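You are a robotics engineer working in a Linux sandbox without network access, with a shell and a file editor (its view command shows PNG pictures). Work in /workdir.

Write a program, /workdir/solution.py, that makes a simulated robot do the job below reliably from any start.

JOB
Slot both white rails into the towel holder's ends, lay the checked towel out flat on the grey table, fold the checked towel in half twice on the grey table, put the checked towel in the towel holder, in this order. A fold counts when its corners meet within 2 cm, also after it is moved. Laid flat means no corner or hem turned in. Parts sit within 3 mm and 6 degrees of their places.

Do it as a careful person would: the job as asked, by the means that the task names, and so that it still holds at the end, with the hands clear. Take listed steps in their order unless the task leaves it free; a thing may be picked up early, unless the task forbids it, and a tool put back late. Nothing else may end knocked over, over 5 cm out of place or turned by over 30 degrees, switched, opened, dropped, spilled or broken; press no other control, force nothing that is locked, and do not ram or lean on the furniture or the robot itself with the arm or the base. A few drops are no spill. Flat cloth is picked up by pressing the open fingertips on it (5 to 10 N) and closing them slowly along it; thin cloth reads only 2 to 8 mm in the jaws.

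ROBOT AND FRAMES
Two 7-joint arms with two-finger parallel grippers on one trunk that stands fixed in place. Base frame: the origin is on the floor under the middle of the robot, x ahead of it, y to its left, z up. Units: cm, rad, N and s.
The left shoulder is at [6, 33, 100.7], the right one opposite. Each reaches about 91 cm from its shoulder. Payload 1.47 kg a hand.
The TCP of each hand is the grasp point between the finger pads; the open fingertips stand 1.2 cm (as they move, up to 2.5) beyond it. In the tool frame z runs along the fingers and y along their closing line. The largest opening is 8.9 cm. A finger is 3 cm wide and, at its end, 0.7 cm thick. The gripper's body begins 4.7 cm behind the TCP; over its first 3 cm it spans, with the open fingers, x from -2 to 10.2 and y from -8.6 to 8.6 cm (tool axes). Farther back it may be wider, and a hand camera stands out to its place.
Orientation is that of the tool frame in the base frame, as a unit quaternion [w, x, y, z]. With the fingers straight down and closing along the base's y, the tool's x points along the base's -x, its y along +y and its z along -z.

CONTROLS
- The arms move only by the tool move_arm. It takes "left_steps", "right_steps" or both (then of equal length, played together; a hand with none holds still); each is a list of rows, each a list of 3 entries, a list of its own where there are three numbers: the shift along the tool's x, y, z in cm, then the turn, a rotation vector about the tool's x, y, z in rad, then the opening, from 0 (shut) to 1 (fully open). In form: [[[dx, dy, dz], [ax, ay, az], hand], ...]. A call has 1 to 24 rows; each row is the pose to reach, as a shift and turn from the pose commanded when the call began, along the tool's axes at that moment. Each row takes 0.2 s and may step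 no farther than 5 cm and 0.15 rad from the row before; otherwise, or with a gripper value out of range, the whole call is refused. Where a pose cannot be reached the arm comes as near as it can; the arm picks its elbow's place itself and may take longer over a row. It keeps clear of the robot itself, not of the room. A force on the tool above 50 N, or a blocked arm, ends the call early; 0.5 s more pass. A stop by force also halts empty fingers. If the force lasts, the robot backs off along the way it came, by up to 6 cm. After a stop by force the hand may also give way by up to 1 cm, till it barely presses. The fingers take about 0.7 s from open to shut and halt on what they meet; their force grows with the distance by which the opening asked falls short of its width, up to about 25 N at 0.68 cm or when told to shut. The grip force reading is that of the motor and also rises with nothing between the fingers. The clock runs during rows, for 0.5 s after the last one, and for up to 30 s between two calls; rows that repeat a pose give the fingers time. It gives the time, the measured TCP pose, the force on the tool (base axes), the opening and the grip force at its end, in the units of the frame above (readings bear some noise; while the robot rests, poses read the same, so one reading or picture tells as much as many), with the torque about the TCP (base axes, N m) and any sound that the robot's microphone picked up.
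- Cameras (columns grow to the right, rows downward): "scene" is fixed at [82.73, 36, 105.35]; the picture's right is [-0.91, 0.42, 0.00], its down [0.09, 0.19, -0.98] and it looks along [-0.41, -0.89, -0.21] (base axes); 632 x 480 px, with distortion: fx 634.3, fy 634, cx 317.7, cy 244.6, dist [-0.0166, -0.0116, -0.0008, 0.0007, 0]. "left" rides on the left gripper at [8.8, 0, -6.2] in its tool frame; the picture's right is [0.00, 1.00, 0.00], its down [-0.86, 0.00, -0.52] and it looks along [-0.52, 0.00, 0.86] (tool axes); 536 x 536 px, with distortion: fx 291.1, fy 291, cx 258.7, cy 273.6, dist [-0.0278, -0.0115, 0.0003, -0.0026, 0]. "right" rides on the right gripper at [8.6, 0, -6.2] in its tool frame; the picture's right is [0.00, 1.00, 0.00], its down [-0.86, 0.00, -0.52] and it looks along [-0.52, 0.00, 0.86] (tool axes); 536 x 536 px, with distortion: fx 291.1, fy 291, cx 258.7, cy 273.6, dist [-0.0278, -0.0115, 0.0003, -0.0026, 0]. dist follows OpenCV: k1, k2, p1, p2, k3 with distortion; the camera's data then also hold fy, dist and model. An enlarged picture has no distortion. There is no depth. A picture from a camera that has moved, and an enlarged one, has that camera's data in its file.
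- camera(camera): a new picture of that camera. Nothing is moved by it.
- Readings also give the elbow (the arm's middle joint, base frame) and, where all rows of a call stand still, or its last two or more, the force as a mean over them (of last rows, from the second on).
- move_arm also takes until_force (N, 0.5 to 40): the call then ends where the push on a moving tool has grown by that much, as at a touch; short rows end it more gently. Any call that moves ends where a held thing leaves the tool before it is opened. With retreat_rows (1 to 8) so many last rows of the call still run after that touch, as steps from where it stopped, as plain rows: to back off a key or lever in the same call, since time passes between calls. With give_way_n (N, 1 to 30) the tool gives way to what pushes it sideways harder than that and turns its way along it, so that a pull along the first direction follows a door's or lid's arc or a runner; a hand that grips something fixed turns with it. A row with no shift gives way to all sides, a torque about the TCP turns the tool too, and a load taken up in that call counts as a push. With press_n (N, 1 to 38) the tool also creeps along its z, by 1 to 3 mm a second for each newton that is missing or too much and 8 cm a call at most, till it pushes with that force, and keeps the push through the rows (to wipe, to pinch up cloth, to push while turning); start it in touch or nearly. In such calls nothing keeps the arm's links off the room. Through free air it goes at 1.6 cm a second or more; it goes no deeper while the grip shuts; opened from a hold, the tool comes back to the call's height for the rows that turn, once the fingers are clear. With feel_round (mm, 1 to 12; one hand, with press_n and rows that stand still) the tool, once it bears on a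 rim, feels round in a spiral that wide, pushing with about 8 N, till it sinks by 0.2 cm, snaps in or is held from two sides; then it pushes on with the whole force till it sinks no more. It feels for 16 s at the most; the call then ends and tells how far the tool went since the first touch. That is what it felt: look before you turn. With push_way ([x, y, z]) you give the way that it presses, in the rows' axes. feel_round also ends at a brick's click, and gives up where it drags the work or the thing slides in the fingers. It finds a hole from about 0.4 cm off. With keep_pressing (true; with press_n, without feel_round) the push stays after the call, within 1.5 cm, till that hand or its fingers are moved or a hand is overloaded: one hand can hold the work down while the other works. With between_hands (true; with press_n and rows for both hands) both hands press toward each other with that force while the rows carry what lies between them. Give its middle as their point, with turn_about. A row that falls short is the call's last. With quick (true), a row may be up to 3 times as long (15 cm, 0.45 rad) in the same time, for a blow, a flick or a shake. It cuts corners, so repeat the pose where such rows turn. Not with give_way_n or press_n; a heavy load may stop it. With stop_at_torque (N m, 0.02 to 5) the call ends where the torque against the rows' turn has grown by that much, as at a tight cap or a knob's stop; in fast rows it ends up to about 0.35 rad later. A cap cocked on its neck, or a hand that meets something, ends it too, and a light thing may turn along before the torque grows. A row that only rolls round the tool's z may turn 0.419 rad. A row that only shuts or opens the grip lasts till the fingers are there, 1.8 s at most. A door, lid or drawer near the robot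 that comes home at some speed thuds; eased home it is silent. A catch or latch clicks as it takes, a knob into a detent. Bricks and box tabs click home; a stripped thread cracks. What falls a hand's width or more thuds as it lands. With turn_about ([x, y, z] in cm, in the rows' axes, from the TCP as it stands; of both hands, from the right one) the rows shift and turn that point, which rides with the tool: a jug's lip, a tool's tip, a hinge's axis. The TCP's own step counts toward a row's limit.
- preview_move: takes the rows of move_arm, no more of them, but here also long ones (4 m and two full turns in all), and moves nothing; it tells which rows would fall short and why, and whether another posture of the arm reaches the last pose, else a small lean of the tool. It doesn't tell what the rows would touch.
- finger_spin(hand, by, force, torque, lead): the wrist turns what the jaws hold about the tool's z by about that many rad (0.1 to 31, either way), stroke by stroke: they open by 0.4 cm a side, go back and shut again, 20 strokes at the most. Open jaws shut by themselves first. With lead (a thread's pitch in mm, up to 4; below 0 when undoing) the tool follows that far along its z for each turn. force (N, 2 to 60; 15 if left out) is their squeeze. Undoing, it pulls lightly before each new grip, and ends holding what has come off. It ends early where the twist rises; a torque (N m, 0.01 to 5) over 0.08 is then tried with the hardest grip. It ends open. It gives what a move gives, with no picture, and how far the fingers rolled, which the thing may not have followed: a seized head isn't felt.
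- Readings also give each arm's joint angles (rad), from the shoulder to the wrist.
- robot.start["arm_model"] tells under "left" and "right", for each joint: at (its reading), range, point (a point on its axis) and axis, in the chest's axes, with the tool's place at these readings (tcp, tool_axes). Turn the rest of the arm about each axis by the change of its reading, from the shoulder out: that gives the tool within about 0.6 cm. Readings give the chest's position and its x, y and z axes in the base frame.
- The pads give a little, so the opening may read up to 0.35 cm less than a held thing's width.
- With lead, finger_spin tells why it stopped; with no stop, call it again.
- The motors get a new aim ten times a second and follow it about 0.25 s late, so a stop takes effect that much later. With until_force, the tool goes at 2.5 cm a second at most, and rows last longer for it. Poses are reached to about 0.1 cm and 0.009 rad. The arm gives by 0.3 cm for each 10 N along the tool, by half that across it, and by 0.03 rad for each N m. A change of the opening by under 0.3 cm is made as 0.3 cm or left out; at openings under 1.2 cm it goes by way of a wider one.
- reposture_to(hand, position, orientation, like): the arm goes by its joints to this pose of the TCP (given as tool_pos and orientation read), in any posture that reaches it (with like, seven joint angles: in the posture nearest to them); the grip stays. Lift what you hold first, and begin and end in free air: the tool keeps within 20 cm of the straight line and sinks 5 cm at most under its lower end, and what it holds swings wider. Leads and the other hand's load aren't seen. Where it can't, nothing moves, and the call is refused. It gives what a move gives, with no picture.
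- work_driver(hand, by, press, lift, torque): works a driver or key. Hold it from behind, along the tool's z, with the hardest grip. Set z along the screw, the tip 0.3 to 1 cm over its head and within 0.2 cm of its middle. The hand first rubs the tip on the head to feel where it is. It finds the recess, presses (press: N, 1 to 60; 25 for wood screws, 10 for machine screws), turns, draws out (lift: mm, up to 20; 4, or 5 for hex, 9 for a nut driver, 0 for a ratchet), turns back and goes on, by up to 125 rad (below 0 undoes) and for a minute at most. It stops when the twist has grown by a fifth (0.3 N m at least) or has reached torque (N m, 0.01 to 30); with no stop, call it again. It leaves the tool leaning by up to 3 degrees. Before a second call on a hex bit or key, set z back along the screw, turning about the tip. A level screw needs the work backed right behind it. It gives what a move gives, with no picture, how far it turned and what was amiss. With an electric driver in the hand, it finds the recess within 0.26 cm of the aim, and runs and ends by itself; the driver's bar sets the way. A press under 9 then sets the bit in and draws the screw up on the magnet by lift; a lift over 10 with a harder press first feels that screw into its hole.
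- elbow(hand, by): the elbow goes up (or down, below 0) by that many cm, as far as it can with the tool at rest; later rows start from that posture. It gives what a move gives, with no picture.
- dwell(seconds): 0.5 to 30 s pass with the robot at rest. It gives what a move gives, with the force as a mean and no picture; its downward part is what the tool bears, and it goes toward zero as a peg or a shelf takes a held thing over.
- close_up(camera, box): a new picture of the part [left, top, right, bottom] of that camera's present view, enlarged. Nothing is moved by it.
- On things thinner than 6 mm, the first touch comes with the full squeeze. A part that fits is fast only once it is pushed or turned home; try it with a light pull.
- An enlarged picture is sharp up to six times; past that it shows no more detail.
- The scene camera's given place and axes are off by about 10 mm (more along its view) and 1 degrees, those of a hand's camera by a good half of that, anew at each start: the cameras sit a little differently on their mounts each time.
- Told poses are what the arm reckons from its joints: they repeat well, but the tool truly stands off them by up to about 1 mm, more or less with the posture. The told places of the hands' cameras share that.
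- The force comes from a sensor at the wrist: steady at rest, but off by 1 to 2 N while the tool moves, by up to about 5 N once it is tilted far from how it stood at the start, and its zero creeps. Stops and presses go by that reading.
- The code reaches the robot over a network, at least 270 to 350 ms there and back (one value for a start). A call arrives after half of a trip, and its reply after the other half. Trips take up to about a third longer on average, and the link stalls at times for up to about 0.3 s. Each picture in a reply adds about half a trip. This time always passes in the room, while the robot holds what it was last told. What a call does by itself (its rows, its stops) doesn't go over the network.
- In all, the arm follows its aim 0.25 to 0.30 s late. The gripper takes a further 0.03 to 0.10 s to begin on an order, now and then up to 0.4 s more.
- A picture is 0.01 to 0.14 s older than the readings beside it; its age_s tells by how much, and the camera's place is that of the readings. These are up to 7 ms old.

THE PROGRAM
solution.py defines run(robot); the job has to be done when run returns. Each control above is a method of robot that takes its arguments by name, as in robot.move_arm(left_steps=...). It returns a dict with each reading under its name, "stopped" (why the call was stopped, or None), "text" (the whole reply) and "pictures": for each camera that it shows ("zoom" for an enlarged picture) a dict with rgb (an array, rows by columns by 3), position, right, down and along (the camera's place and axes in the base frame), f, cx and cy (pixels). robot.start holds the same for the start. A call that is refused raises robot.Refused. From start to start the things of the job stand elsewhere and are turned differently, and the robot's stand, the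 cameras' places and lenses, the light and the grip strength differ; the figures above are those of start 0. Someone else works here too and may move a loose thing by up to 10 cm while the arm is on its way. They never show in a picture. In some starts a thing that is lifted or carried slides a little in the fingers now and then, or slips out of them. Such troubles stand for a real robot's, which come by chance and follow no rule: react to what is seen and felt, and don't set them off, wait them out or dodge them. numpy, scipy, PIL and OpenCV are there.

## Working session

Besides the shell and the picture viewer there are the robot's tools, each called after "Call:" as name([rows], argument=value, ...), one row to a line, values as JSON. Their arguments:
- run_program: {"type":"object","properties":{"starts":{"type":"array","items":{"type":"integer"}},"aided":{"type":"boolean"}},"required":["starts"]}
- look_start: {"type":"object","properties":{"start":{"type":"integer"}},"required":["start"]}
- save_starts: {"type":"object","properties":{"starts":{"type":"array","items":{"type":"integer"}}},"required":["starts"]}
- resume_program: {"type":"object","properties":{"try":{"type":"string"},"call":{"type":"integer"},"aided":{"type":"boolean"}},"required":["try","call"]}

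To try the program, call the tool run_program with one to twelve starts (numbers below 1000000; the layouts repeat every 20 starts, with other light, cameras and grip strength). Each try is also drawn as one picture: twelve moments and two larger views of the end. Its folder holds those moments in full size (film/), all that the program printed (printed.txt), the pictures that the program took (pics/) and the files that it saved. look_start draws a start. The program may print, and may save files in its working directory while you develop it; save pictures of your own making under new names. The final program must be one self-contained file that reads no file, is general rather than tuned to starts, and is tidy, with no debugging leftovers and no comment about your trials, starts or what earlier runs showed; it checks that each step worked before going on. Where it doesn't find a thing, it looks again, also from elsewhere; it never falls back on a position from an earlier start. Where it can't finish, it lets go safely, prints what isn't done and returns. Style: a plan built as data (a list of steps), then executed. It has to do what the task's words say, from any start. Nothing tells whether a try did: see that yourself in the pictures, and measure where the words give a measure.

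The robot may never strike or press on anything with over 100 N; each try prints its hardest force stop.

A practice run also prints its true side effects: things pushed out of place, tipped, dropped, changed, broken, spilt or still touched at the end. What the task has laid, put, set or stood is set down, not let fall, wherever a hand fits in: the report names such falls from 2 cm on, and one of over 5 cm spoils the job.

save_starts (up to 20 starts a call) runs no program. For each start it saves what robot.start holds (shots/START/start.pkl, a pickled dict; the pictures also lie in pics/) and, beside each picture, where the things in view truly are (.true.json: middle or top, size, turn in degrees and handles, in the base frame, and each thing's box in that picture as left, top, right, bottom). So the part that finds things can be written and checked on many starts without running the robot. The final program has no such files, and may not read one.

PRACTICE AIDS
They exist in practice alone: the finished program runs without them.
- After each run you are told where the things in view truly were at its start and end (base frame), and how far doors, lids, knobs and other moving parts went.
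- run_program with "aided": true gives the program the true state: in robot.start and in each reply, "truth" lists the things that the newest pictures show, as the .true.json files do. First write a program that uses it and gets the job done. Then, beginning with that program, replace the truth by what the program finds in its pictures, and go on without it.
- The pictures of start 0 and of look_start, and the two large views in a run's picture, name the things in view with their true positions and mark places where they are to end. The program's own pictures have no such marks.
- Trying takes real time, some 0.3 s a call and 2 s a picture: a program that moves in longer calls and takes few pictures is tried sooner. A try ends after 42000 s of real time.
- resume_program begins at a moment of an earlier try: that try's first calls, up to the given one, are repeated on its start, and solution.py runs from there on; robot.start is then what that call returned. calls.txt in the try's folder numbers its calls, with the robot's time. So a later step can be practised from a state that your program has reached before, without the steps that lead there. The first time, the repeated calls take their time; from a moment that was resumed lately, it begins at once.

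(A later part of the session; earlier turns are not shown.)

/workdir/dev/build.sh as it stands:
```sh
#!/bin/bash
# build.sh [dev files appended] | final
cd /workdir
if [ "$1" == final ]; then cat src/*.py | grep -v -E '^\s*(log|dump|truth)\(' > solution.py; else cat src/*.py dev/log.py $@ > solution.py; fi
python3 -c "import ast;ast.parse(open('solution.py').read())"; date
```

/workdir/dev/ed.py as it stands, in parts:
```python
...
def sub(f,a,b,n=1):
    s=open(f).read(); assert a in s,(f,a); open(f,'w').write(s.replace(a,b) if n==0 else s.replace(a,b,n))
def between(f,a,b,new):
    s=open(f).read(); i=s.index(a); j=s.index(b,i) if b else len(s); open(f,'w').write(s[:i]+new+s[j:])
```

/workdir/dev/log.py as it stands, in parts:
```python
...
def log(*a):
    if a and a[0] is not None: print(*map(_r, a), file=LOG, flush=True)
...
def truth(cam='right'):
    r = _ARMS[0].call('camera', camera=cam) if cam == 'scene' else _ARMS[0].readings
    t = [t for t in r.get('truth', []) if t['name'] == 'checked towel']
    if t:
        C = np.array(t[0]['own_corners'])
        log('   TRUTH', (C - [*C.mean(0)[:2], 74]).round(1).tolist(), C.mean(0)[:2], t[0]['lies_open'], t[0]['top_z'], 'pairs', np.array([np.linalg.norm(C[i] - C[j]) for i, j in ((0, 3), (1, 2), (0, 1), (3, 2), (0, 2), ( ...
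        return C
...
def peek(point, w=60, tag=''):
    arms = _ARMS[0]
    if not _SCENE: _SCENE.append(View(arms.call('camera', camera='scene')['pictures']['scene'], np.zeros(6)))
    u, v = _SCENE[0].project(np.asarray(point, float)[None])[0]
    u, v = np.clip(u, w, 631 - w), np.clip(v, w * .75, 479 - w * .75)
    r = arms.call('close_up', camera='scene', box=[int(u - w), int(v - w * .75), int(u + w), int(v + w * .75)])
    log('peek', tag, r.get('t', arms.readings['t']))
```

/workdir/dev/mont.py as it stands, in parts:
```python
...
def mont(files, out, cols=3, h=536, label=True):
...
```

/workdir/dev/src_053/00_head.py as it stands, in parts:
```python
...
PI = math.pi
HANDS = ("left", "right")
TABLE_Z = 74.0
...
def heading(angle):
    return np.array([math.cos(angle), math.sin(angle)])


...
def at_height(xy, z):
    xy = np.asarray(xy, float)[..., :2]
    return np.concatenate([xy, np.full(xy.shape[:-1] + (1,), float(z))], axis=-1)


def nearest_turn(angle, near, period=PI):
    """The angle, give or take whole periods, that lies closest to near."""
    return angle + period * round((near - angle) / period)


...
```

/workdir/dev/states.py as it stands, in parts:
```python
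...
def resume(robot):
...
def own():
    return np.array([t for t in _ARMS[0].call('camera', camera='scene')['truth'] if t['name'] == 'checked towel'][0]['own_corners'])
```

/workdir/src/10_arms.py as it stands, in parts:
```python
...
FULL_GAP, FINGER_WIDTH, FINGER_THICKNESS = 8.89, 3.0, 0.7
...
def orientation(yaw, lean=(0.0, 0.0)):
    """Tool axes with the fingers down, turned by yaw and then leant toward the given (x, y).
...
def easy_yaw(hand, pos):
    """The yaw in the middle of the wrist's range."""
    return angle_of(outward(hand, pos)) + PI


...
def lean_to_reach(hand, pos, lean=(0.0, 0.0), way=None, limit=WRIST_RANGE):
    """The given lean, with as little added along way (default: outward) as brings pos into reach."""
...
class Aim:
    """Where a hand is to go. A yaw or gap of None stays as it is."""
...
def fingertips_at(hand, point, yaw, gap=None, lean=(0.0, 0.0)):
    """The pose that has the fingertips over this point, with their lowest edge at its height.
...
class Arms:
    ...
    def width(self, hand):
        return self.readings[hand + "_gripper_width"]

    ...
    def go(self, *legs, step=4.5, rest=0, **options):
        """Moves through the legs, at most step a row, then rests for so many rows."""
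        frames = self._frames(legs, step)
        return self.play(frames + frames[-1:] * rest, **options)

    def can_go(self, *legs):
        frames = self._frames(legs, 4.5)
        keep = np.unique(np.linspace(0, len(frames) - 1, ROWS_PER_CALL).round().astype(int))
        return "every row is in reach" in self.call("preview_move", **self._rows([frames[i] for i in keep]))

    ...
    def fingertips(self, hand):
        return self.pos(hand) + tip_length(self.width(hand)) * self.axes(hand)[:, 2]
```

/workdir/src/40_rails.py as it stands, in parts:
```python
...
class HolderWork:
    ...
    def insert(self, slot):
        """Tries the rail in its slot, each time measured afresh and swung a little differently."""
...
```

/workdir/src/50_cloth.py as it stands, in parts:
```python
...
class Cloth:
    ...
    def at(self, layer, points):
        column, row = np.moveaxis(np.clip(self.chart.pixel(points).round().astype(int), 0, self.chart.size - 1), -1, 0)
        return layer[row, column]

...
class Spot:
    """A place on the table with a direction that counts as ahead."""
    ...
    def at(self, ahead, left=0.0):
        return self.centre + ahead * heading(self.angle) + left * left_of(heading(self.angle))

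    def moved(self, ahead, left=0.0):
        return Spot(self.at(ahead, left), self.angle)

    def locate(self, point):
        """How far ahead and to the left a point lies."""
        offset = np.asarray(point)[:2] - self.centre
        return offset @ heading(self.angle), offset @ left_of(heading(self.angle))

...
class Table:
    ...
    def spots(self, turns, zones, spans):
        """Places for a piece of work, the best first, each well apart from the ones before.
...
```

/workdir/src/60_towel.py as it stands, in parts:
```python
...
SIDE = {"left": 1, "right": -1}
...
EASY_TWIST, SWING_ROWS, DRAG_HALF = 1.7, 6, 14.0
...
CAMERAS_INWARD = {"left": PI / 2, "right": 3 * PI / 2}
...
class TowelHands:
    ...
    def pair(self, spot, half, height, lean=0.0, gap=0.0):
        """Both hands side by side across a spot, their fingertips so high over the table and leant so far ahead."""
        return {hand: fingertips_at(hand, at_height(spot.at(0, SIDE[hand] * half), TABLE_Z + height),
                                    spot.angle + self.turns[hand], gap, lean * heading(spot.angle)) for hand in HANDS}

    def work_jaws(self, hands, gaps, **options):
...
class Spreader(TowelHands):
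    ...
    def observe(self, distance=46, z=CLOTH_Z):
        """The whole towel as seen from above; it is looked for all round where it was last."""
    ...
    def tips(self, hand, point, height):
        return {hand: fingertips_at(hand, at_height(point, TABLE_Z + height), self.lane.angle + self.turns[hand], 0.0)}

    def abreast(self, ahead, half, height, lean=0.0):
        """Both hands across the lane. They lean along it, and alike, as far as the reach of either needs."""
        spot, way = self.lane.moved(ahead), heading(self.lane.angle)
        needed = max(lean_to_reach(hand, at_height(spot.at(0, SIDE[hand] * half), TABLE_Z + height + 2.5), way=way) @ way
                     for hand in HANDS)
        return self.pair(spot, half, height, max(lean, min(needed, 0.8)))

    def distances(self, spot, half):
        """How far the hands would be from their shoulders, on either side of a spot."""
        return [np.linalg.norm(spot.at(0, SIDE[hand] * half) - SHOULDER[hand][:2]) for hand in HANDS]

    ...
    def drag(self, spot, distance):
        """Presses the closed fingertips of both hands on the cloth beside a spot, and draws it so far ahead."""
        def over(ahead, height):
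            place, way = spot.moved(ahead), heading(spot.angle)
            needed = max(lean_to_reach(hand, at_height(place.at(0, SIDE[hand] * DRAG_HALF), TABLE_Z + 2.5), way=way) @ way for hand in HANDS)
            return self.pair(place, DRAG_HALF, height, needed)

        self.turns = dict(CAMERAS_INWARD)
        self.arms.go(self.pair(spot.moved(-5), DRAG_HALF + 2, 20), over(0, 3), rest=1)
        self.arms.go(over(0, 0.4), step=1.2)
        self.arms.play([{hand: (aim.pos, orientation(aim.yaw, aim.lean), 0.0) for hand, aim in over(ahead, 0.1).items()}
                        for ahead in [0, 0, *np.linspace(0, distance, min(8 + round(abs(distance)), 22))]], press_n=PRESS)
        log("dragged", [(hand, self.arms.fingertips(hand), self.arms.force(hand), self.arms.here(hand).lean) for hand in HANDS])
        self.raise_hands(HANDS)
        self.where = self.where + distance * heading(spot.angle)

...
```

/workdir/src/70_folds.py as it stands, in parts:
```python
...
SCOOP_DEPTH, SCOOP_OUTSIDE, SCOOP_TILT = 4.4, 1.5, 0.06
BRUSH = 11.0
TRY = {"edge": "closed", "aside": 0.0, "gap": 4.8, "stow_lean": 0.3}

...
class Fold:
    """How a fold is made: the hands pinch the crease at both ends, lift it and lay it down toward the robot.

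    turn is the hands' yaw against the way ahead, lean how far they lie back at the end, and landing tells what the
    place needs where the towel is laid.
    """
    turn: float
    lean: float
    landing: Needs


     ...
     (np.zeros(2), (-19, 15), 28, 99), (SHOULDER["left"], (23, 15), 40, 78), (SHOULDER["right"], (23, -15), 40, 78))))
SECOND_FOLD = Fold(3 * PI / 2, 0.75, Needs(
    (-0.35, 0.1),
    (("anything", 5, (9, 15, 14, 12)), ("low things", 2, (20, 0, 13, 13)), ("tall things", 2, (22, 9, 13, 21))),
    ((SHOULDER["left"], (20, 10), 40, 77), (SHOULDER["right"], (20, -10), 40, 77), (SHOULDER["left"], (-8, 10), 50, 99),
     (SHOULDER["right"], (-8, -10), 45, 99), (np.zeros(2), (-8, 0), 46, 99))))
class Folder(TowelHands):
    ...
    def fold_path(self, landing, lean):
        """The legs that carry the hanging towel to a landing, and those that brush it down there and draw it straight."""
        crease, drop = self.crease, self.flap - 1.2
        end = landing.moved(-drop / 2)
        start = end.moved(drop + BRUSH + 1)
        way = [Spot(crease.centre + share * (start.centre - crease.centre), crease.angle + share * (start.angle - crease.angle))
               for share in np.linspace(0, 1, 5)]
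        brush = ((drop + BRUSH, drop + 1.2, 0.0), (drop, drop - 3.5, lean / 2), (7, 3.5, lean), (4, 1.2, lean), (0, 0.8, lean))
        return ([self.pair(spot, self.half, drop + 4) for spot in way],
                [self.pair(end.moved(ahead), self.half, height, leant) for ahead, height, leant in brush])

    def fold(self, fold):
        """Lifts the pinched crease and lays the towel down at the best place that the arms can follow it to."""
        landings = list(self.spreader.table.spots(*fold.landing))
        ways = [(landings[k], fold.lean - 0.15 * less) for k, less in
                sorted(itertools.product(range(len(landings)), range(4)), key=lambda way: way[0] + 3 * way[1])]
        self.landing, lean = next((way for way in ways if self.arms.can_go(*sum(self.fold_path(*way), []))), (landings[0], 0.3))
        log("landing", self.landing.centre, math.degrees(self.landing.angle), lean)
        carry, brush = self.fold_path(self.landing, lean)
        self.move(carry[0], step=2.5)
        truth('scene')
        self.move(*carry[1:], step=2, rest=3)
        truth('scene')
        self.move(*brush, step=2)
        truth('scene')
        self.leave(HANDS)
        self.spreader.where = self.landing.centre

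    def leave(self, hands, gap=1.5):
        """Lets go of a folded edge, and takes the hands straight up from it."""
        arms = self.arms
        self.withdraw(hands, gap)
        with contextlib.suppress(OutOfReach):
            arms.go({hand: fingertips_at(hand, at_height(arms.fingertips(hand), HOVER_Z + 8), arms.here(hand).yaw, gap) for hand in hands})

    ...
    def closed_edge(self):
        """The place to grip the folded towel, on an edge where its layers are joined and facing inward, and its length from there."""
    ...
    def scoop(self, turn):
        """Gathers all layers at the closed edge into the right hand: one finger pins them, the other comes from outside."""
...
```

```bash
cd /workdir; python3 dev/mkstate.py 059_start200:437.8 059_start206:639.9 059_start211:464.3 && cat > dev/h11.py <<'EOF'
def rel(fo, tag):
    C = own(); tips = (fo.arms.fingertips('left') + fo.arms.fingertips('right')) / 2
    s = Spot(tips[:2], fo.landing.angle)
    L = np.array([[*s.locate(c), c[2] - 74] for c in C])
    log(tag, 'x', L[:, 0].round(1), 'y', L[:, 1].round(1), 'z', L[:, 2].round(1), 'max', max(np.linalg.norm(a - b) for a in C for b in C))
def land(fo, tag, first, last, brush=11, step=2, final=4, mid=None):
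    drop = fo.flap - 1.2
    end = fo.landing.moved(-drop / 2)
    mid = (first + last) / 2 if mid is None else mid
    P = lambda a, h, l: fo.pair(end.moved(a), fo.half, h, l)
    if fo.arms.fingertips('left')[2] < 80: fo.arms.go(P(drop * .6, drop * .8, last), step=3)
    fo.arms.go(P(drop + brush + 1, drop + 4, first), step=2.5, rest=3)
    rel(fo, tag + ' hang')
    path = [(drop + brush, drop + 1.2, first), (drop, drop - 3.5, first), (3 + final, 3.5, mid), (final, 1.2, last), (0, 0.8, last)]
    fo.arms.go(*[P(*p) for p in path], step=step, rest=1)
    rel(fo, tag + ' DOWN')
def run(robot):
    n, plan, arms, eye, work, sp, fo = resume(robot)
    arms.gap = dict.fromkeys(HANDS, 0.0); arms.holding = set(HANDS)
    fo.landing = next(sp.table.spots(*SECOND_FOLD.landing))
    drop = fo.flap - 1.2
    arms.go(fo.pair(fo.crease, fo.half, drop + 4), step=2.5)
    for tag, a in VARIANTS:
        try: land(fo, tag, **a)
        except Trouble as e: log(tag, repr(e))
    fo.leave(HANDS); truth('scene')
VARIANTS = [('1.1-.75', dict(first=1.1, last=.75)), ('.75', dict(first=.75, last=.75)), ('1.4-.75', dict(first=1.4, last=.75)),
            ('.4-.75', dict(first=.4, last=.75)), ('1.1-.4', dict(first=1.1, last=.4)), ('.75 long', dict(first=.75, last=.75, brush=17)),
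            ('.75 short', dict(first=.75, last=.75, brush=5)), ('.75 fast', dict(first=.75, last=.75, step=4)), ('1.1-.75 again', dict(first=1.1, last=.75))]
EOF
bash dev/build.sh dev/states.py dev/h11.py
```

```text
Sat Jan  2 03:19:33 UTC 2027
```

Call:
resume_program(try="059_start200", call=160, aided=true)

```text
start 200: the program ran to its end; ended at 556 s after 49 calls; force stops 0; side effects: none; picture: runs/060_start200/film.png
truly, at the start (base frame, cm): towel holder middle [51.0, -52.3, 76.5], turned -93.0 degrees; white rail middle [51.2, -48.7, 76.9], turned -3.0 degrees; white rail middle [50.8, -55.9, 76.9], turned -3.0 degrees; checked towel middle [56.0, -15.2, 76.3], its own corners [[46.2, -16.8, 74.1], [52.9, -24.6, 74.9], [69.2, -6.7, 74.1], [50.2, -18.6, 78.7]], 18% lying open; grey table top [68.5, -28.0, 74.0], turned 90.0 degrees; towel holder top [51.0, -52.3, 74.8], turned -93.0 degrees
truly, at the end (base frame, cm): towel holder middle [51.1, -52.3, 76.5], turned -93.0 degrees; white rail middle [66.7, -53.1, 76.9], turned -93.0 degrees; white rail middle [35.5, -51.4, 76.9], turned -93.0 degrees; checked towel middle [55.3, -10.0, 74.4], its own corners [[63.0, 1.8, 74.9], [62.1, 1.2, 74.1], [63.8, 1.2, 74.1], [64.2, 0.5, 74.4]], 27% lying open; grey table top [68.5, -28.0, 74.0], turned 90.0 degrees; towel holder top [51.1, -52.3, 74.8], turned -93.0 degrees; laundry tub middle [60.1, 22.3, 78.2], turned -87.0 degrees
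```

```bash
cd /workdir; ls runs | tail -3; cat runs/060_start200/log.txt | cut -c1-200
```

```text
059_start213
059_start214
060_start200
spot [ 56.   -10.17] 0.0 0.71 [11.0, 10.0, 2.0] [77. 71. 54. 44. 49.]
1.1-.75 hang x [ 0.5 -1.2  0.1  0.9] y [11.4 10.9 11.  10.5] z [6.5 4.9 5.  5. ] max 2.39
1.1-.75 DOWN x [15.  14.  15.2 15.6] y [11.8 11.7 11.3 10.9] z [0.8 0.1 0.1 0.5] max 1.83
.75 hang x [ 1.4 -0.6  1.   1.7] y [11.6 11.1 11.3 10.9] z [5.8 4.9 4.8 4.9] max 2.31
.75 DOWN x [15.3 13.9 15.2 15.6] y [11.6 11.7 11.4 11. ] z [0.8 0.1 0.2 0.4] max 1.86
1.4-.75 hang x [1.3 0.  1.1 1.8] y [11.7 11.2 11.4 10.9] z [7.1 5.  5.2 5.4] max 2.52
1.4-.75 DOWN x [14.6 14.7 15.  15.5] y [11.8 11.2 11.4 10.9] z [0.7 0.1 0.3 0.6] max 1.28
.4-.75 hang x [ 0.7 -1.4  0.1  0.9] y [11.4 11.  11.  10.7] z [5.  4.8 4.1 4.2] max 2.4
.4-.75 DOWN x [15.1 13.8 15.4 15.7] y [11.8 11.7 11.2 11. ] z [0.8 0.1 0.1 0.4] max 2.05
1.1-.4 hang x [ 1.1 -0.2  0.8  1.6] y [11.6 11.  11.2 10.6] z [6.3 4.8 4.7 4.8] max 2.07
1.1-.4 DOWN x [14.8 13.9 15.2 15.8] y [11.8 11.5 11.3 10.7] z [0.9 0.1 0.1 0.4] max 2.08
.75 long hang x [ 0.7 -1.   0.4  1.1] y [11.6 11.  11.1 10.6] z [5.6 4.8 4.2 4.3] max 2.2
.75 long DOWN x [14.9 14.1 15.7 15.9] y [11.8 11.6 11.2 10.7] z [0.9 0.1 0.1 0.4] max 2.03
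.75 short hang x [ 0.5 -0.9  0.2  0.9] y [11.6 10.9 11.1 10.6] z [5.6 4.8 4.2 4.3] max 1.89
.75 short DOWN x [15.  13.3 15.6 15.9] y [11.7 11.5 11.3 10.8] z [0.7 0.1 0.1 0.4] max 2.71
.75 fast hang x [ 1.3 -0.   1.1  1.9] y [11.6 10.7 11.1 10.6] z [5.6 4.8 4.2 4.3] max 1.97
.75 fast DOWN x [15.  13.7 15.8 16. ] y [11.7 11.4 11.1 10.6] z [0.8 0.1 0.1 0.4] max 2.45
1.1-.75 again hang x [1.2 0.4 1.  1.8] y [11.7 10.8 11.3 10.5] z [6.3 4.8 4.6 4.7] max 2.09
1.1-.75 again DOWN x [14.8 13.9 15.6 16. ] y [11.9 11.3 11.3 10.6] z [0.9 0.1 0.1 0.4] max 2.23
   TRUTH [[-0.3, 0.6, 0.9], [-1.2, 0.0, 0.1], [0.5, 0.0, 0.1], [0.9, -0.7, 0.4]] [63.27  1.18] 0.27 76.2 pairs [1.8 1.7 1.3 0.9 1.3 2.2]
```

```bash
cd /workdir
cat dev/ed.py; PYTHONPATH=dev python3 - <<'EOF'
from ed import *
sub('src/60_towel.py','''        """Both hands side by side across a spot, their fingertips so high over the table and leant so far ahead."""
        return {hand: fingertips_at(hand, at_height(spot.at(0, SIDE[hand] * half), TABLE_Z + height),
                                    spot.angle + self.turns[hand], gap, lean * heading(spot.angle)) for hand in HANDS}
''','''        """Both hands side by side across a spot, their fingertips so high over the table.

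        They lean ahead alike: by the given angle, or as far as the reach of either needs.
        """
        points, way = {hand: at_height(spot.at(0, SIDE[hand] * half), TABLE_Z + height) for hand in HANDS}, heading(spot.angle)
        needed = max(lean_to_reach(hand, points[hand] + [0, 0, 2.5], way=way) @ way for hand in HANDS)
        return {hand: fingertips_at(hand, points[hand], spot.angle + self.turns[hand], gap, max(lean, min(needed, 0.8)) * way)
                for hand in HANDS}
''')
between('src/60_towel.py','''        """Both hands across the lane. They lean''','''    def distances(''','''        return self.pair(self.lane.moved(ahead), half, height, lean)

''')
EOF
grep -n "def abreast" -A6 src/60_towel.py
```

```text
import os
os.chdir('/workdir')
def sub(f,a,b,n=1):
    s=open(f).read(); assert a in s,(f,a); open(f,'w').write(s.replace(a,b) if n==0 else s.replace(a,b,n))
def between(f,a,b,new):
    s=open(f).read(); i=s.index(a); j=s.index(b,i) if b else len(s); open(f,'w').write(s[:i]+new+s[j:])
179:    def abreast(self, ahead, half, height, lean=0.0):
180-        return self.pair(self.lane.moved(ahead), half, height, lean)
181-
182-    def distances(self, spot, half):
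183-        """How far the hands would be from their shoulders, on either side of a spot."""
184-        return [np.linalg.norm(spot.at(0, SIDE[hand] * half) - SHOULDER[hand][:2]) for hand in HANDS]
185-
```

```bash
cd /workdir; PYTHONPATH=dev python3 - <<'EOF'
from ed import *
between('src/60_towel.py','''            place, way = spot.moved(ahead), heading(spot.angle)
''','''        self.turns = dict(CAMERAS_INWARD)
        self.arms.go(self.pair(spot.moved(-5), DRAG''','''            return self.pair(spot.moved(ahead), DRAG_HALF, height)

''')
sub('src/70_folds.py','''    turn is the hands' yaw against the way ahead, lean how far they lie back at the end, and landing tells what the
    place needs where the towel is laid.
''','''    turn is the hands' yaw against the way ahead, and landing tells what the place needs where the towel is laid.
    lean is how far the hands lie back as the towel first touches: the less it bends there, the less its layers shift.
''')
sub('src/70_folds.py','SECOND_FOLD = Fold(3 * PI / 2, 0.75,','SECOND_FOLD = Fold(3 * PI / 2, 1.4,')
sub('src/70_folds.py','BRUSH = 11.0\n','BRUSH, LOW_LEAN = 11.0, 0.75\n')
between('src/70_folds.py','''        way = [Spot(crease.centre + share''','''        log("landing"''','''        low = min(lean, LOW_LEAN)
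        carry = [self.pair(Spot(crease.centre + share * (start.centre - crease.centre), crease.angle + share * (start.angle - crease.angle)),
                           self.half, drop + 4, share**2 * lean) for share in np.linspace(0, 1, 5)]
        brush = ((drop + BRUSH, drop + 1.2, lean), (drop, drop - 3.5, lean), (7, 3.5, (lean + low) / 2), (4, 1.2, low), (0, 0.8, low))
        return carry, [self.pair(end.moved(ahead), self.half, height, leant) for ahead, height, leant in brush]

    def fold(self, fold):
        """Lifts the pinched crease and lays the towel down at the best place that the arms can follow it to."""
        landings = list(self.spreader.table.spots(*fold.landing))
        ways = [(landings[k], fold.lean * (1 - 0.15 * less)) for k, less in
                sorted(itertools.product(range(len(landings)), range(4)), key=lambda way: way[0] + 5 * way[1])]
        self.landing, lean = next((way for way in ways if self.arms.can_go(*sum(self.fold_path(*way), []))), (landings[0], 0.3))
''')
EOF
cat > dev/h12.py <<'EOF'
def rel(fo, tag, angle):
    C = own(); s = Spot(fo.arms.fingertips('right')[:2], angle)
    L = np.array([[*s.locate(c), c[2] - 74] for c in C])
    log(tag, 'x', L[:, 0].round(1), 'y', L[:, 1].round(1), 'z', L[:, 2].round(1), 'max', max(np.linalg.norm(a - b) for a in C for b in C), fo.arms.width('right'))
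def side_view(fo, point, angle):
    lean = 1.0 * heading(angle)
    ax = orientation(angle + PI, lean)
    fo.arms.go({'left': Aim(at_height(point - 13 * heading(angle), 81), angle + PI, FULL_GAP, lean)})
def trial(fo, sp, depth, leans):
    global SCOOP_DEPTH, FOUR_LAYERS
    SCOOP_DEPTH, FOUR_LAYERS = depth, 0.2
    arms = fo.arms
    sp.observe(36, TABLE_Z + .8)
    edge, length = fo.closed_edge()
    turn = min((PI / 2, -PI / 2), key=lambda t: abs(nearest_turn(edge.angle + t - easy_yaw('right', edge.centre), 0, 2 * PI)))
    fo.scoop(turn)
    rel(fo, f'{depth} scooped', edge.angle); peek(arms.fingertips('right'), 50)
    drop = length - depth
    at = lambda a, h, l=0.0: {'right': fingertips_at('right', at_height(edge.at(depth + a), TABLE_Z + h), edge.angle + turn, 0.0, l * heading(edge.angle))}
    for first, last in leans:
        arms.go(at(4, 9), at(drop, drop + 4), at(drop + 9, drop + 4, first), step=2.5, rest=3)
        rel(fo, f'{depth} {first} hang', edge.angle); peek(arms.fingertips('right') - [0, 0, 10], 150)
        arms.go(at(drop + 8, drop + 1.2, first), at(drop - 3, drop - 3.5, first), at(6, 3.5, (first + last) / 2), at(3, 1.2, last), at(0, .6, last), step=2)
        rel(fo, f'{depth} {first} DOWN', edge.angle)
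    fo.leave(['right'], 2.5)
    sp.where = edge.at(length / 2)
    rel(fo, 'left', edge.angle); peek(at_height(sp.where, 74), 150)
def run(robot):
    n, plan, arms, eye, work, sp, fo = resume(robot)
    arms.gap = dict.fromkeys(HANDS, 0.0); arms.holding = set(HANDS)
    fo.fold(SECOND_FOLD)
    for depth, leans in VARIANTS:
        try: trial(fo, sp, depth, leans)
        except Trouble as e: log(depth, repr(e))
VARIANTS = [(2.3, [(0, 0), (0.8, 0.3)]), (4.4, [(0, 0)])]
EOF
bash dev/build.sh dev/states.py dev/h12.py; python3 dev/undef.py
```

```text
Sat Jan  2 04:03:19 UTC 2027
undefined set()
unused {'side_view'}
unknown attrs set()
```

Call:
resume_program(try="059_start200", call=160, aided=true)

```text
start 200: the program ran to its end; ended at 548 s after 57 calls; force stops 0; side effects: none; picture: runs/061_start200/film.png
truly, at the start (base frame, cm): towel holder middle [51.0, -52.3, 76.5], turned -93.0 degrees; white rail middle [51.2, -48.7, 76.9], turned -3.0 degrees; white rail middle [50.8, -55.9, 76.9], turned -3.0 degrees; checked towel middle [56.0, -15.2, 76.3], its own corners [[46.2, -16.8, 74.1], [52.9, -24.6, 74.9], [69.2, -6.7, 74.1], [50.2, -18.6, 78.7]], 18% lying open; grey table top [68.5, -28.0, 74.0], turned 90.0 degrees; towel holder top [51.0, -52.3, 74.8], turned -93.0 degrees
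truly, at the end (base frame, cm): towel holder middle [51.1, -52.3, 76.5], turned -93.0 degrees; white rail middle [66.7, -53.1, 76.9], turned -93.0 degrees; white rail middle [35.5, -51.4, 76.9], turned -93.0 degrees; checked towel middle [52.9, -5.4, 75.5], its own corners [[60.5, 3.4, 74.3], [48.7, 1.6, 74.1], [47.6, 0.6, 74.1], [60.6, 2.8, 74.2]], 25% lying open; grey table top [68.5, -28.0, 74.0], turned 90.0 degrees; laundry tub middle [60.1, 22.3, 78.2], turned -87.0 degrees
```

```bash
cd /workdir; cat runs/061_start200/log.txt | grep -v '^spot\|moved' | cut -c1-200; ls runs/061_start200/pics | tr '\n' ' '
```

```text
landing [ 56.   -10.17] 0.0 1.4
   TRUTH [[0.5, -1.0, 4.0], [-0.6, 1.2, 4.0], [-0.2, 0.6, 3.8], [0.4, -0.9, 3.7]] [59.92 -8.22] 0.06 95.2 pairs [0.3 0.7 2.5 1.6 1.8 2.3]
   TRUTH [[0.4, 0.4, 7.0], [-1.2, 0.1, 4.9], [0.1, 0.1, 5.1], [0.8, -0.6, 5.2]] [76.22  1.  ] 0.08 95.1 pairs [2.1 1.3 2.7 1.  1.9 2.1]
   TRUTH [[-0.3, 0.5, 0.8], [-0.6, 0.2, 0.1], [0.2, -0.0, 0.1], [0.8, -0.7, 0.5]] [63.03  1.4 ] 0.26 76.4 pairs [1.7 0.8 0.8 1.  1.  1.7]
cloth [54.93 -9.96] 408.56 [0.3, 0.4, 0.5, 0.8]
scoop [ 55.05 -20.07  74.24] 0.2
   TRUTH [[-0.3, 0.4, 0.7], [-0.6, 0.3, 0.1], [0.2, 0.1, 0.1], [0.8, -0.7, 0.5]] [63.03  1.23] 0.27 76.2 pairs [1.6 0.8 0.7 1.1 0.8 1.8]
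2.3 scooped x [21.7 21.6 21.5 20.7] y [-7.4 -7.1 -7.9 -8.5] z [0.7 0.1 0.1 0.5] max 1.77 0.2
peek  481.8
2.3 0 hang x [ 0.3 -8.7 -9.  -0.7] y [-8.6 -3.5 -4.1 -8.3] z [3.2 0.1 0.2 3.1] max 10.85 0.2
peek  488.7
2.3 0 DOWN x [22.1 16.1 15.6 21.5] y [-8.1 -2.6 -3.3 -8.2] z [0.2 0.1 0.1 0.1] max 8.14 0.2
2.3 0.8 hang x [ 1.2 -6.7 -7.1  0.8] y [-10.4   0.6  -0.1  -9.9] z [5.3 0.1 0.2 4.6] max 14.53 0.2
peek  500.8
2.3 0.8 DOWN x [21.2 23.  22.8 21. ] y [-9.9  2.9  1.9 -9.4] z [0.4 0.1 0.1 0.2] max 12.94 0.2
left x [22.4 24.1 23.9 22.2] y [-9.9  3.   2.  -9.4] z [0.4 0.1 0.1 0.2] max 12.94 2.52
peek  512.1
cloth [54.6 -7.9] 431.96 [0.3, 0.4, 0.4, 2.2]
scoop [ 55.41 -16.59  74.2 ] 0.36
   TRUTH [[6.4, -1.1, 0.4], [-6.7, 1.2, 0.1], [-5.7, 1.1, 0.1], [6.0, -1.3, 0.2]] [58.7   2.17] 0.26 77.3 pairs [ 0.5  1.  13.3 11.9 12.3 12.9]
4.4 scooped x [16.9 20.2 20.  16.8] y [-11.    1.9   1.  -10.5] z [0.4 0.1 0.1 0.2] max 13.3 0.36
peek  529.7
4.4 0 hang x [-1.6 -6.8 -7.5 -2.2] y [-6.9  3.8  4.6 -6.6] z [4.2 0.1 0.1 3.3] max 13.52 0.32
peek  535.7
4.4 0 DOWN x [19.2 18.3 17.4 18.6] y [-6.6  5.2  6.3 -6.8] z [0.3 0.1 0.1 0.2] max 13.19 0.32
left x [19.1 18.1 17.2 18.5] y [-6.8  5.1  6.3 -6.8] z [0.3 0.1 0.1 0.2] max 13.2 2.52
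peek  546.5
200_scene.json 200_scene.png 203_scene.json 203_scene.png 205_scene.json 205_scene.png 207_scene.json 207_scene.png 214_right.json 214_right.png 220_scene.json 220_scene.png 221_scene.json 221_scene.png 222_scene.json 222_scene.png 223_zoom.json 223_zoom.png 225_scene.json 225_scene.png 226_zoom.json 226_zoom.png 228_scene.json 228_scene.png 230_scene.json 230_scene.png 231_zoom.json 231_zoom.png 233_scene.json 233_scene.png 237_scene.json 237_scene.png 238_zoom.json 238_zoom.png 241_right.json 241_right.png 246_scene.json 246_scene.png 247_scene.json 247_scene.png 248_zoom.json 248_zoom.png 250_scene.json 250_scene.png 251_zoom.json 251_zoom.png 253_scene.json 253_scene.png 257_scene.json 257_scene.png 258_zoom.json 258_zoom.png 
```

```bash
cd /workdir; cat dev/mont.py | head -20; P=runs/061_start200/pics; python3 dev/mont.py tmp/m.png 2 480 $P/214_right.png $P/223_zoom.png $P/226_zoom.png $P/205_scene.png; grep moved runs/061_start200/log.txt | cut -c1-160
```

```text
import sys, cv2, numpy as np, os
def mont(files, out, cols=3, h=536, label=True):
    ims=[]
    for f in files:
        im = cv2.imread(f) if isinstance(f,str) else f
        s=h/im.shape[0]; im=cv2.resize(im,None,fx=s,fy=s,interpolation=cv2.INTER_AREA if s<1 else cv2.INTER_CUBIC)
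        if label and isinstance(f,str): cv2.putText(im,os.path.basename(f)[:-4],(4,16),0,0.5,(0,0,255),1,cv2.LINE_AA)
        ims.append(im)
    W=max(i.shape[1] for i in ims)
    ims=[cv2.copyMakeBorder(i[:h],0,h-min(h,i.shape[0]),0,W-i.shape[1],0) for i in ims]
    cols=min(cols,len(ims))
    while len(ims)%cols: ims.append(ims[0]*0)
    cv2.imwrite(out,np.vstack([np.hstack(ims[r:r+cols]) for r in range(0,len(ims),cols)]))
if __name__=='__main__':
    mont(sys.argv[4:], sys.argv[1], int(sys.argv[2]), int(sys.argv[3]))
  moved 442.8 [['left', array([59.32, -8.8 , 93.06]), 0.48], ['right', array([ 41.64, -18.29,  93.58]), 0.43]]
  moved 448.3 [['left', array([75.79, -0.18, 94.26]), 0.41], ['right', array([ 75.83, -20.3 ,  94.17]), 0.41]]
  moved 453.6 [['left', array([48.13, -0.14, 75.28]), 0.41], ['right', array([ 48.17, -20.15,  75.36]), 0.41]]
```

View /workdir/tmp/m.png

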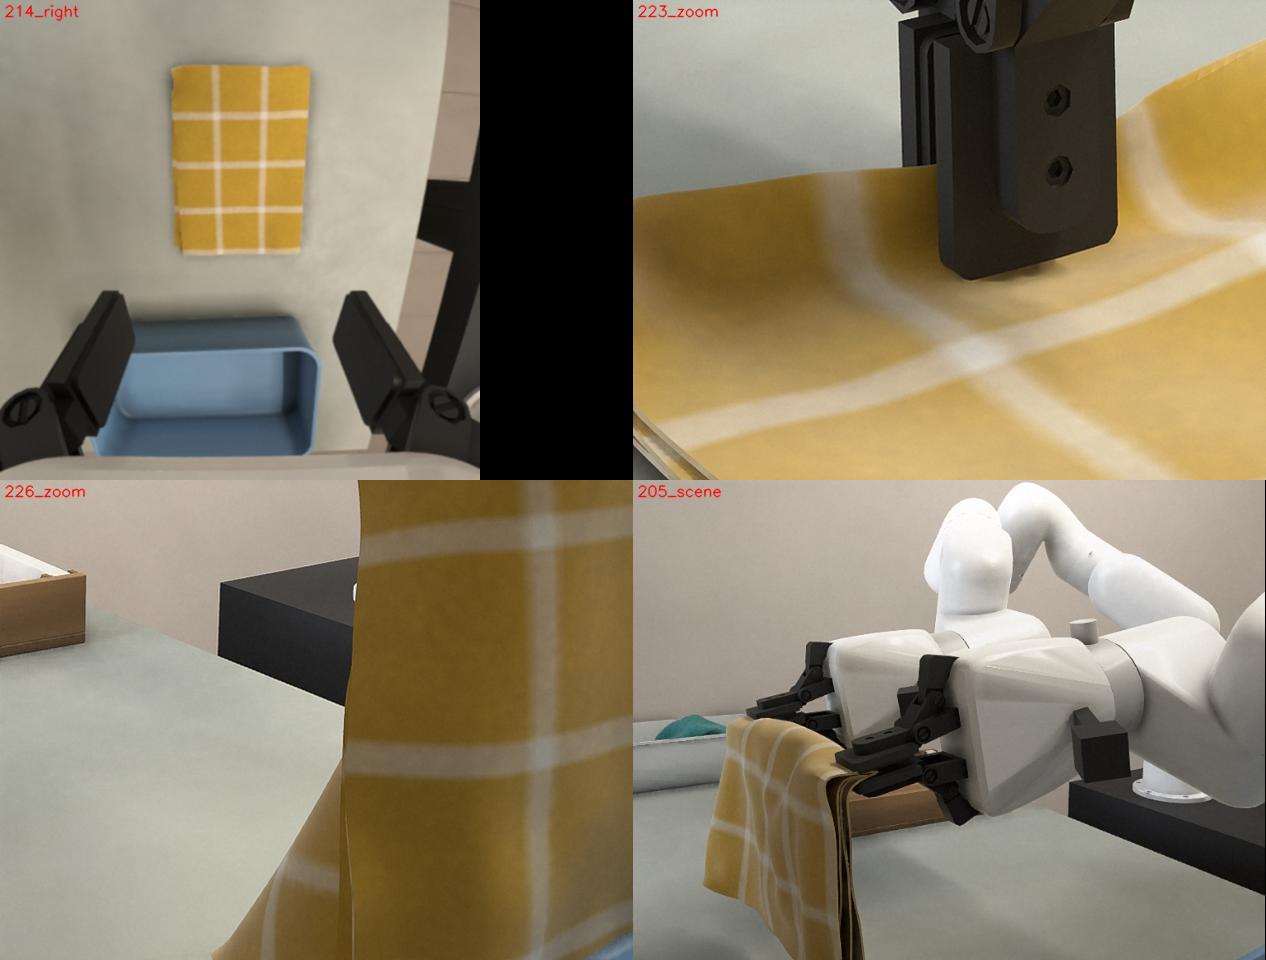

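```bash
cd /workdir; sed -n '/STEP fold it in half again/,$p' runs/059_start214/log.txt | grep -v '^spot\|inspect\|  end\|stow ways' | cut -c1-200 | tail -22; ls runs/059_start206/pics | tail -24 | grep png | tr '\n' ' '; ls runs/059_start200/pics | tail -24 | grep png | tr '\n' ' '
```

```text
   TRUTH [[0.4, -0.3, 1.2], [-1.8, 0.8, 0.1], [0.6, 0.2, 0.1], [0.7, -0.6, 0.4]] [66.68 13.72] 0.26 76.6 pairs [0.9 2.5 2.7 0.9 1.2 2.9]
STEP look at the holder again 458.0
STEP see that the second fold meets 461.9
cloth [58.11  2.69] 397.19 [0.4, 0.4, 0.4, 0.6]
folded [22.89 16.88 23.87 16.59] 0.62 [24.03, 17.13] [50.49 14.64 48.96 -8.2  65.77 -9.65 67.08 14.19]
   TRUTH [[0.5, -0.3, 1.1], [-1.8, 0.8, 0.1], [0.6, 0.2, 0.1], [0.7, -0.6, 0.4]] [66.7  13.72] 0.26 76.0 pairs [0.8 2.5 2.7 0.9 1.1 2.9]
STEP take up the folded towel 470.6
scoop [53.89  3.14 74.31] 0.77
   TRUTH [[0.5, -0.2, 0.8], [-1.8, 0.7, 0.1], [0.7, 0.2, 0.1], [0.8, -0.5, 0.4]] [66.85 14.45] 0.23 77.7 pairs [0.6 2.5 2.6 0.8 0.8 2.9]
STEP lay it in the holder 484.3
  moved 488.1 [['right', array([64.47,  2.31, 94.76]), 0.56]]
   TRUTH [[1.8, 0.4, 4.4], [-2.9, -0.3, 3.7], [0.3, -0.1, 2.9], [0.9, -0.1, 3.3]] [65.72  7.27] 0.09 96.7 pairs [1.5 3.3 4.8 0.7 2.2 3.8]
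  moved 494.0 [['right', array([ 64.17, -44.2 ,  95.18]), 0.53]]
   TRUTH [[1.4, -0.4, 4.5], [-2.1, 0.9, 4.1], [0.1, -0.1, 3.2], [0.7, -0.3, 3.5]] [ 66.53 -39.47] 0.08 97.1 pairs [1.2 2.6 3.8 0.7 1.9 3.1]
  moved 499.3 [['right', array([ 44.09, -37.12,  76.04]), 0.59]]
   TRUTH [[-0.4, -0.6, 3.0], [-0.1, 1.2, 1.0], [0.4, -0.2, 2.8], [0.2, -0.4, 2.9]] [ 61.65 -32.7 ] 0.25 78.1 pairs [0.7 2.3 2.7 0.2 0.9 2.5]
stow force [0.9 0.  0.6]
STEP see that it lies folded in the holder 504.6
cloth [ 50.01 -39.3 ] 413.56 [0.2, 0.5, 0.9, 2.1]
folded [23.01 16.89 23.03 18.6 ] 0.88 [23.87, 19.51] [ 45.82 -25.19  37.67 -46.7   53.2  -53.34  62.94 -32.47]
   TRUTH [[-0.4, -0.6, 3.0], [-0.2, 1.2, 1.0], [0.3, -0.2, 2.8], [0.2, -0.4, 2.9]] [ 61.68 -32.7 ] 0.26 77.3 pairs [0.6 2.3 2.7 0.2 0.8 2.5]
STEP take the hands clear 511.0
265_right.png 275_scene.png 280_scene.png 282_scene.png 284_scene.png 289_right.png 292_right.png 297_scene.png 299_scene.png 301_scene.png 304_scene.png 310_right.png 186_right.png 196_scene.png 199_scene.png 201_scene.png 203_scene.png 209_right.png 212_right.png 218_scene.png 220_scene.png 223_scene.png 226_scene.png 232_right.png 
```

```bash
cd /workdir; python3 - <<'EOF'
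import cv2,sys
sys.path.insert(0,'dev')
from mont import mont
ims=[]
for r,ns in (('059_start206',(297,299,301)),('059_start200',(218,220,223))):
    for n in ns:
        im=cv2.imread(f'runs/{r}/pics/{n}_scene.png'); ims.append(im[40:480,100:560])
ims.insert(3,cv2.imread('runs/059_start206/pics/310_right.png')[0:330,100:445]); ims.append(cv2.imread('runs/059_start200/pics/232_right.png')[0:330,100:445])
mont(ims,'tmp/m.png',4,440)
EOF
```

```text
(no output)
```

View /workdir/tmp/m.png

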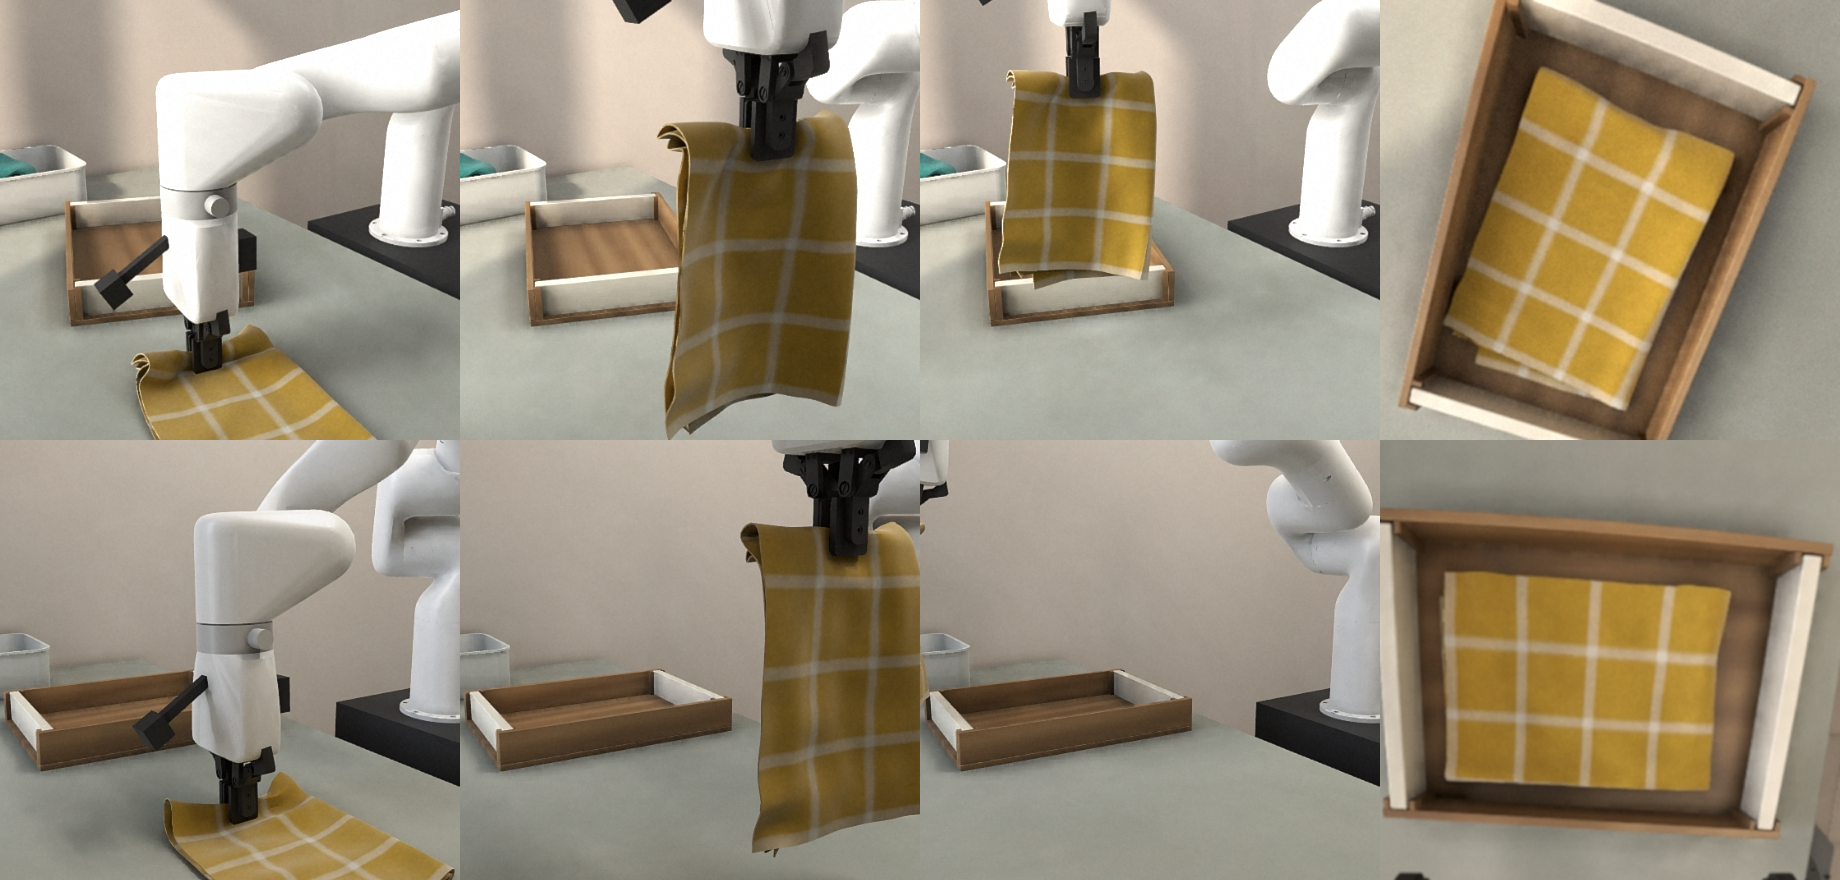

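```bash
cd /workdir
cat > dev/h13.py <<'EOF'
def rel(fo, tag):
    C = own(); tips = (fo.arms.fingertips('left') + fo.arms.fingertips('right')) / 2
    s = Spot(tips[:2], fo.landing.angle)
    L = np.array([[*s.locate(c), c[2] - 74] for c in C])
    log(tag, 'x', L[:, 0].round(1), 'y', L[:, 1].round(1), 'z', L[:, 2].round(1), 'max', max(np.linalg.norm(a - b) for a in C for b in C), fo.arms.width('left'))
def land(fo, tag, first, last, brush=11, step=2, final=4, low=.8):
    drop = fo.flap - 1.2
    end = fo.landing.moved(-drop / 2)
    mid = (first + last) / 2
    P = lambda a, h, l: fo.pair(end.moved(a), fo.half, h, l)
    look = lambda d, w: peek(fo.arms.fingertips('left') + d, w)
    if fo.arms.fingertips('left')[2] < 80: fo.arms.go(P(drop * .6, drop * .8, last), step=3)
    fo.arms.go(P(drop + brush + 1, drop + 4, first), step=2.5, rest=3)
    rel(fo, tag + ' hang')
    fo.arms.go(P(drop + brush, drop + 1.2, first), P(drop, drop - 3.5, first), step=step)
    rel(fo, tag + ' touch'); look([2, 1, -6], 150)
    fo.arms.go(P(3 + final, 3.5, mid), step=step)
    rel(fo, tag + ' low'); look([6, 1, -1], 110)
    fo.arms.go(P(final, 1.2, last), P(0, low, last), step=step)
    rel(fo, tag + ' DOWN'); look([3, 1, -.5], 60)
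def run(robot):
    n, plan, arms, eye, work, sp, fo = resume(robot)
    arms.gap = dict.fromkeys(HANDS, 0.0); arms.holding = set(HANDS)
    fo.landing = next(sp.table.spots(*SECOND_FOLD.landing))
    drop = fo.flap - 1.2
    arms.go(fo.pair(fo.crease, fo.half, drop + 4), step=2.5)
    for tag, a in VARIANTS:
        try: land(fo, tag, **a)
        except Trouble as e: log(tag, repr(e))
    p = arms.fingertips('left')
    fo.leave(HANDS); truth('scene'); peek(p + [3, 1, -.5], 60); peek(p + [8, 1, -.5], 100)
VARIANTS = [('.75', dict(first=.75, last=.75)), ('1.4', dict(first=1.4, last=.75))]
EOF
bash dev/build.sh dev/states.py dev/h13.py
```

```text
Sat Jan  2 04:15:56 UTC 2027
```

Call:
resume_program(try="059_start200", call=160, aided=true)

```text
start 200: the program ran to its end; ended at 481 s after 31 calls; force stops 0; side effects: none; picture: runs/062_start200/film.png
truly, at the start (base frame, cm): towel holder middle [51.0, -52.3, 76.5], turned -93.0 degrees; white rail middle [51.2, -48.7, 76.9], turned -3.0 degrees; white rail middle [50.8, -55.9, 76.9], turned -3.0 degrees; checked towel middle [56.0, -15.2, 76.3], its own corners [[46.2, -16.8, 74.1], [52.9, -24.6, 74.9], [69.2, -6.7, 74.1], [50.2, -18.6, 78.7]], 18% lying open; grey table top [68.5, -28.0, 74.0], turned 90.0 degrees; towel holder top [51.0, -52.3, 74.8], turned -93.0 degrees
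truly, at the end (base frame, cm): towel holder middle [51.1, -52.3, 76.5], turned -93.0 degrees; white rail middle [66.7, -53.1, 76.9], turned -93.0 degrees; white rail middle [35.5, -51.4, 76.9], turned -93.0 degrees; checked towel middle [55.2, -10.0, 74.4], its own corners [[62.8, 1.8, 74.8], [62.5, 1.3, 74.1], [63.3, 1.4, 74.2], [63.9, 0.7, 74.5]], 27% lying open; grey table top [68.5, -28.0, 74.0], turned 90.0 degrees; laundry tub middle [60.1, 22.3, 78.2], turned -87.0 degrees
```

```bash
cd /workdir; cat runs/062_start200/log.txt | grep -v '^spot\|moved\|peek' | cut -c1-200; python3 dev/mont.py tmp/m.png 3 420 runs/062_start200/pics/*zoom.png
```

```text
.75 hang x [ 0.3 -2.2 -0.3  0.6] y [11.5 11.  11.2 11. ] z [5.7 4.8 4.7 4.7] max 2.8 0.43
.75 touch x [6.3 4.3 5.7 6.5] y [11.9 11.8 11.4 11.1] z [0.1 0.1 0.1 0.1] max 2.31 0.43
.75 low x [14.  12.3 13.6 14.3] y [11.9 11.8 11.4 11.2] z [0.8 0.1 0.1 0.4] max 2.11 0.43
.75 DOWN x [15.  13.8 14.9 15.3] y [11.8 11.8 11.5 11.2] z [0.8 0.1 0.1 0.5] max 1.66 0.43
1.4 hang x [ 1.  -0.1  0.8  1.5] y [11.7 11.2 11.4 10.9] z [7.  4.8 5.1 5.2] max 2.51 0.43
1.4 touch x [5.2 4.9 5.7 6.4] y [11.9 11.4 11.5 10.9] z [0.3 0.1 0.1 0.1] max 1.58 0.43
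1.4 low x [13.2 12.9 13.8 14.3] y [12.  11.5 11.6 11. ] z [0.8 0.1 0.2 0.5] max 1.54 0.41
1.4 DOWN x [14.5 14.3 15.1 15.6] y [11.9 11.4 11.5 10.9] z [0.8 0.1 0.2 0.5] max 1.52 0.41
   TRUTH [[-0.3, 0.5, 0.8], [-0.6, 0.0, 0.1], [0.2, 0.1, 0.2], [0.8, -0.6, 0.5]] [63.12  1.3 ] 0.27 76.2 pairs [1.6 0.8 0.9 1.  0.9 1.6]
```

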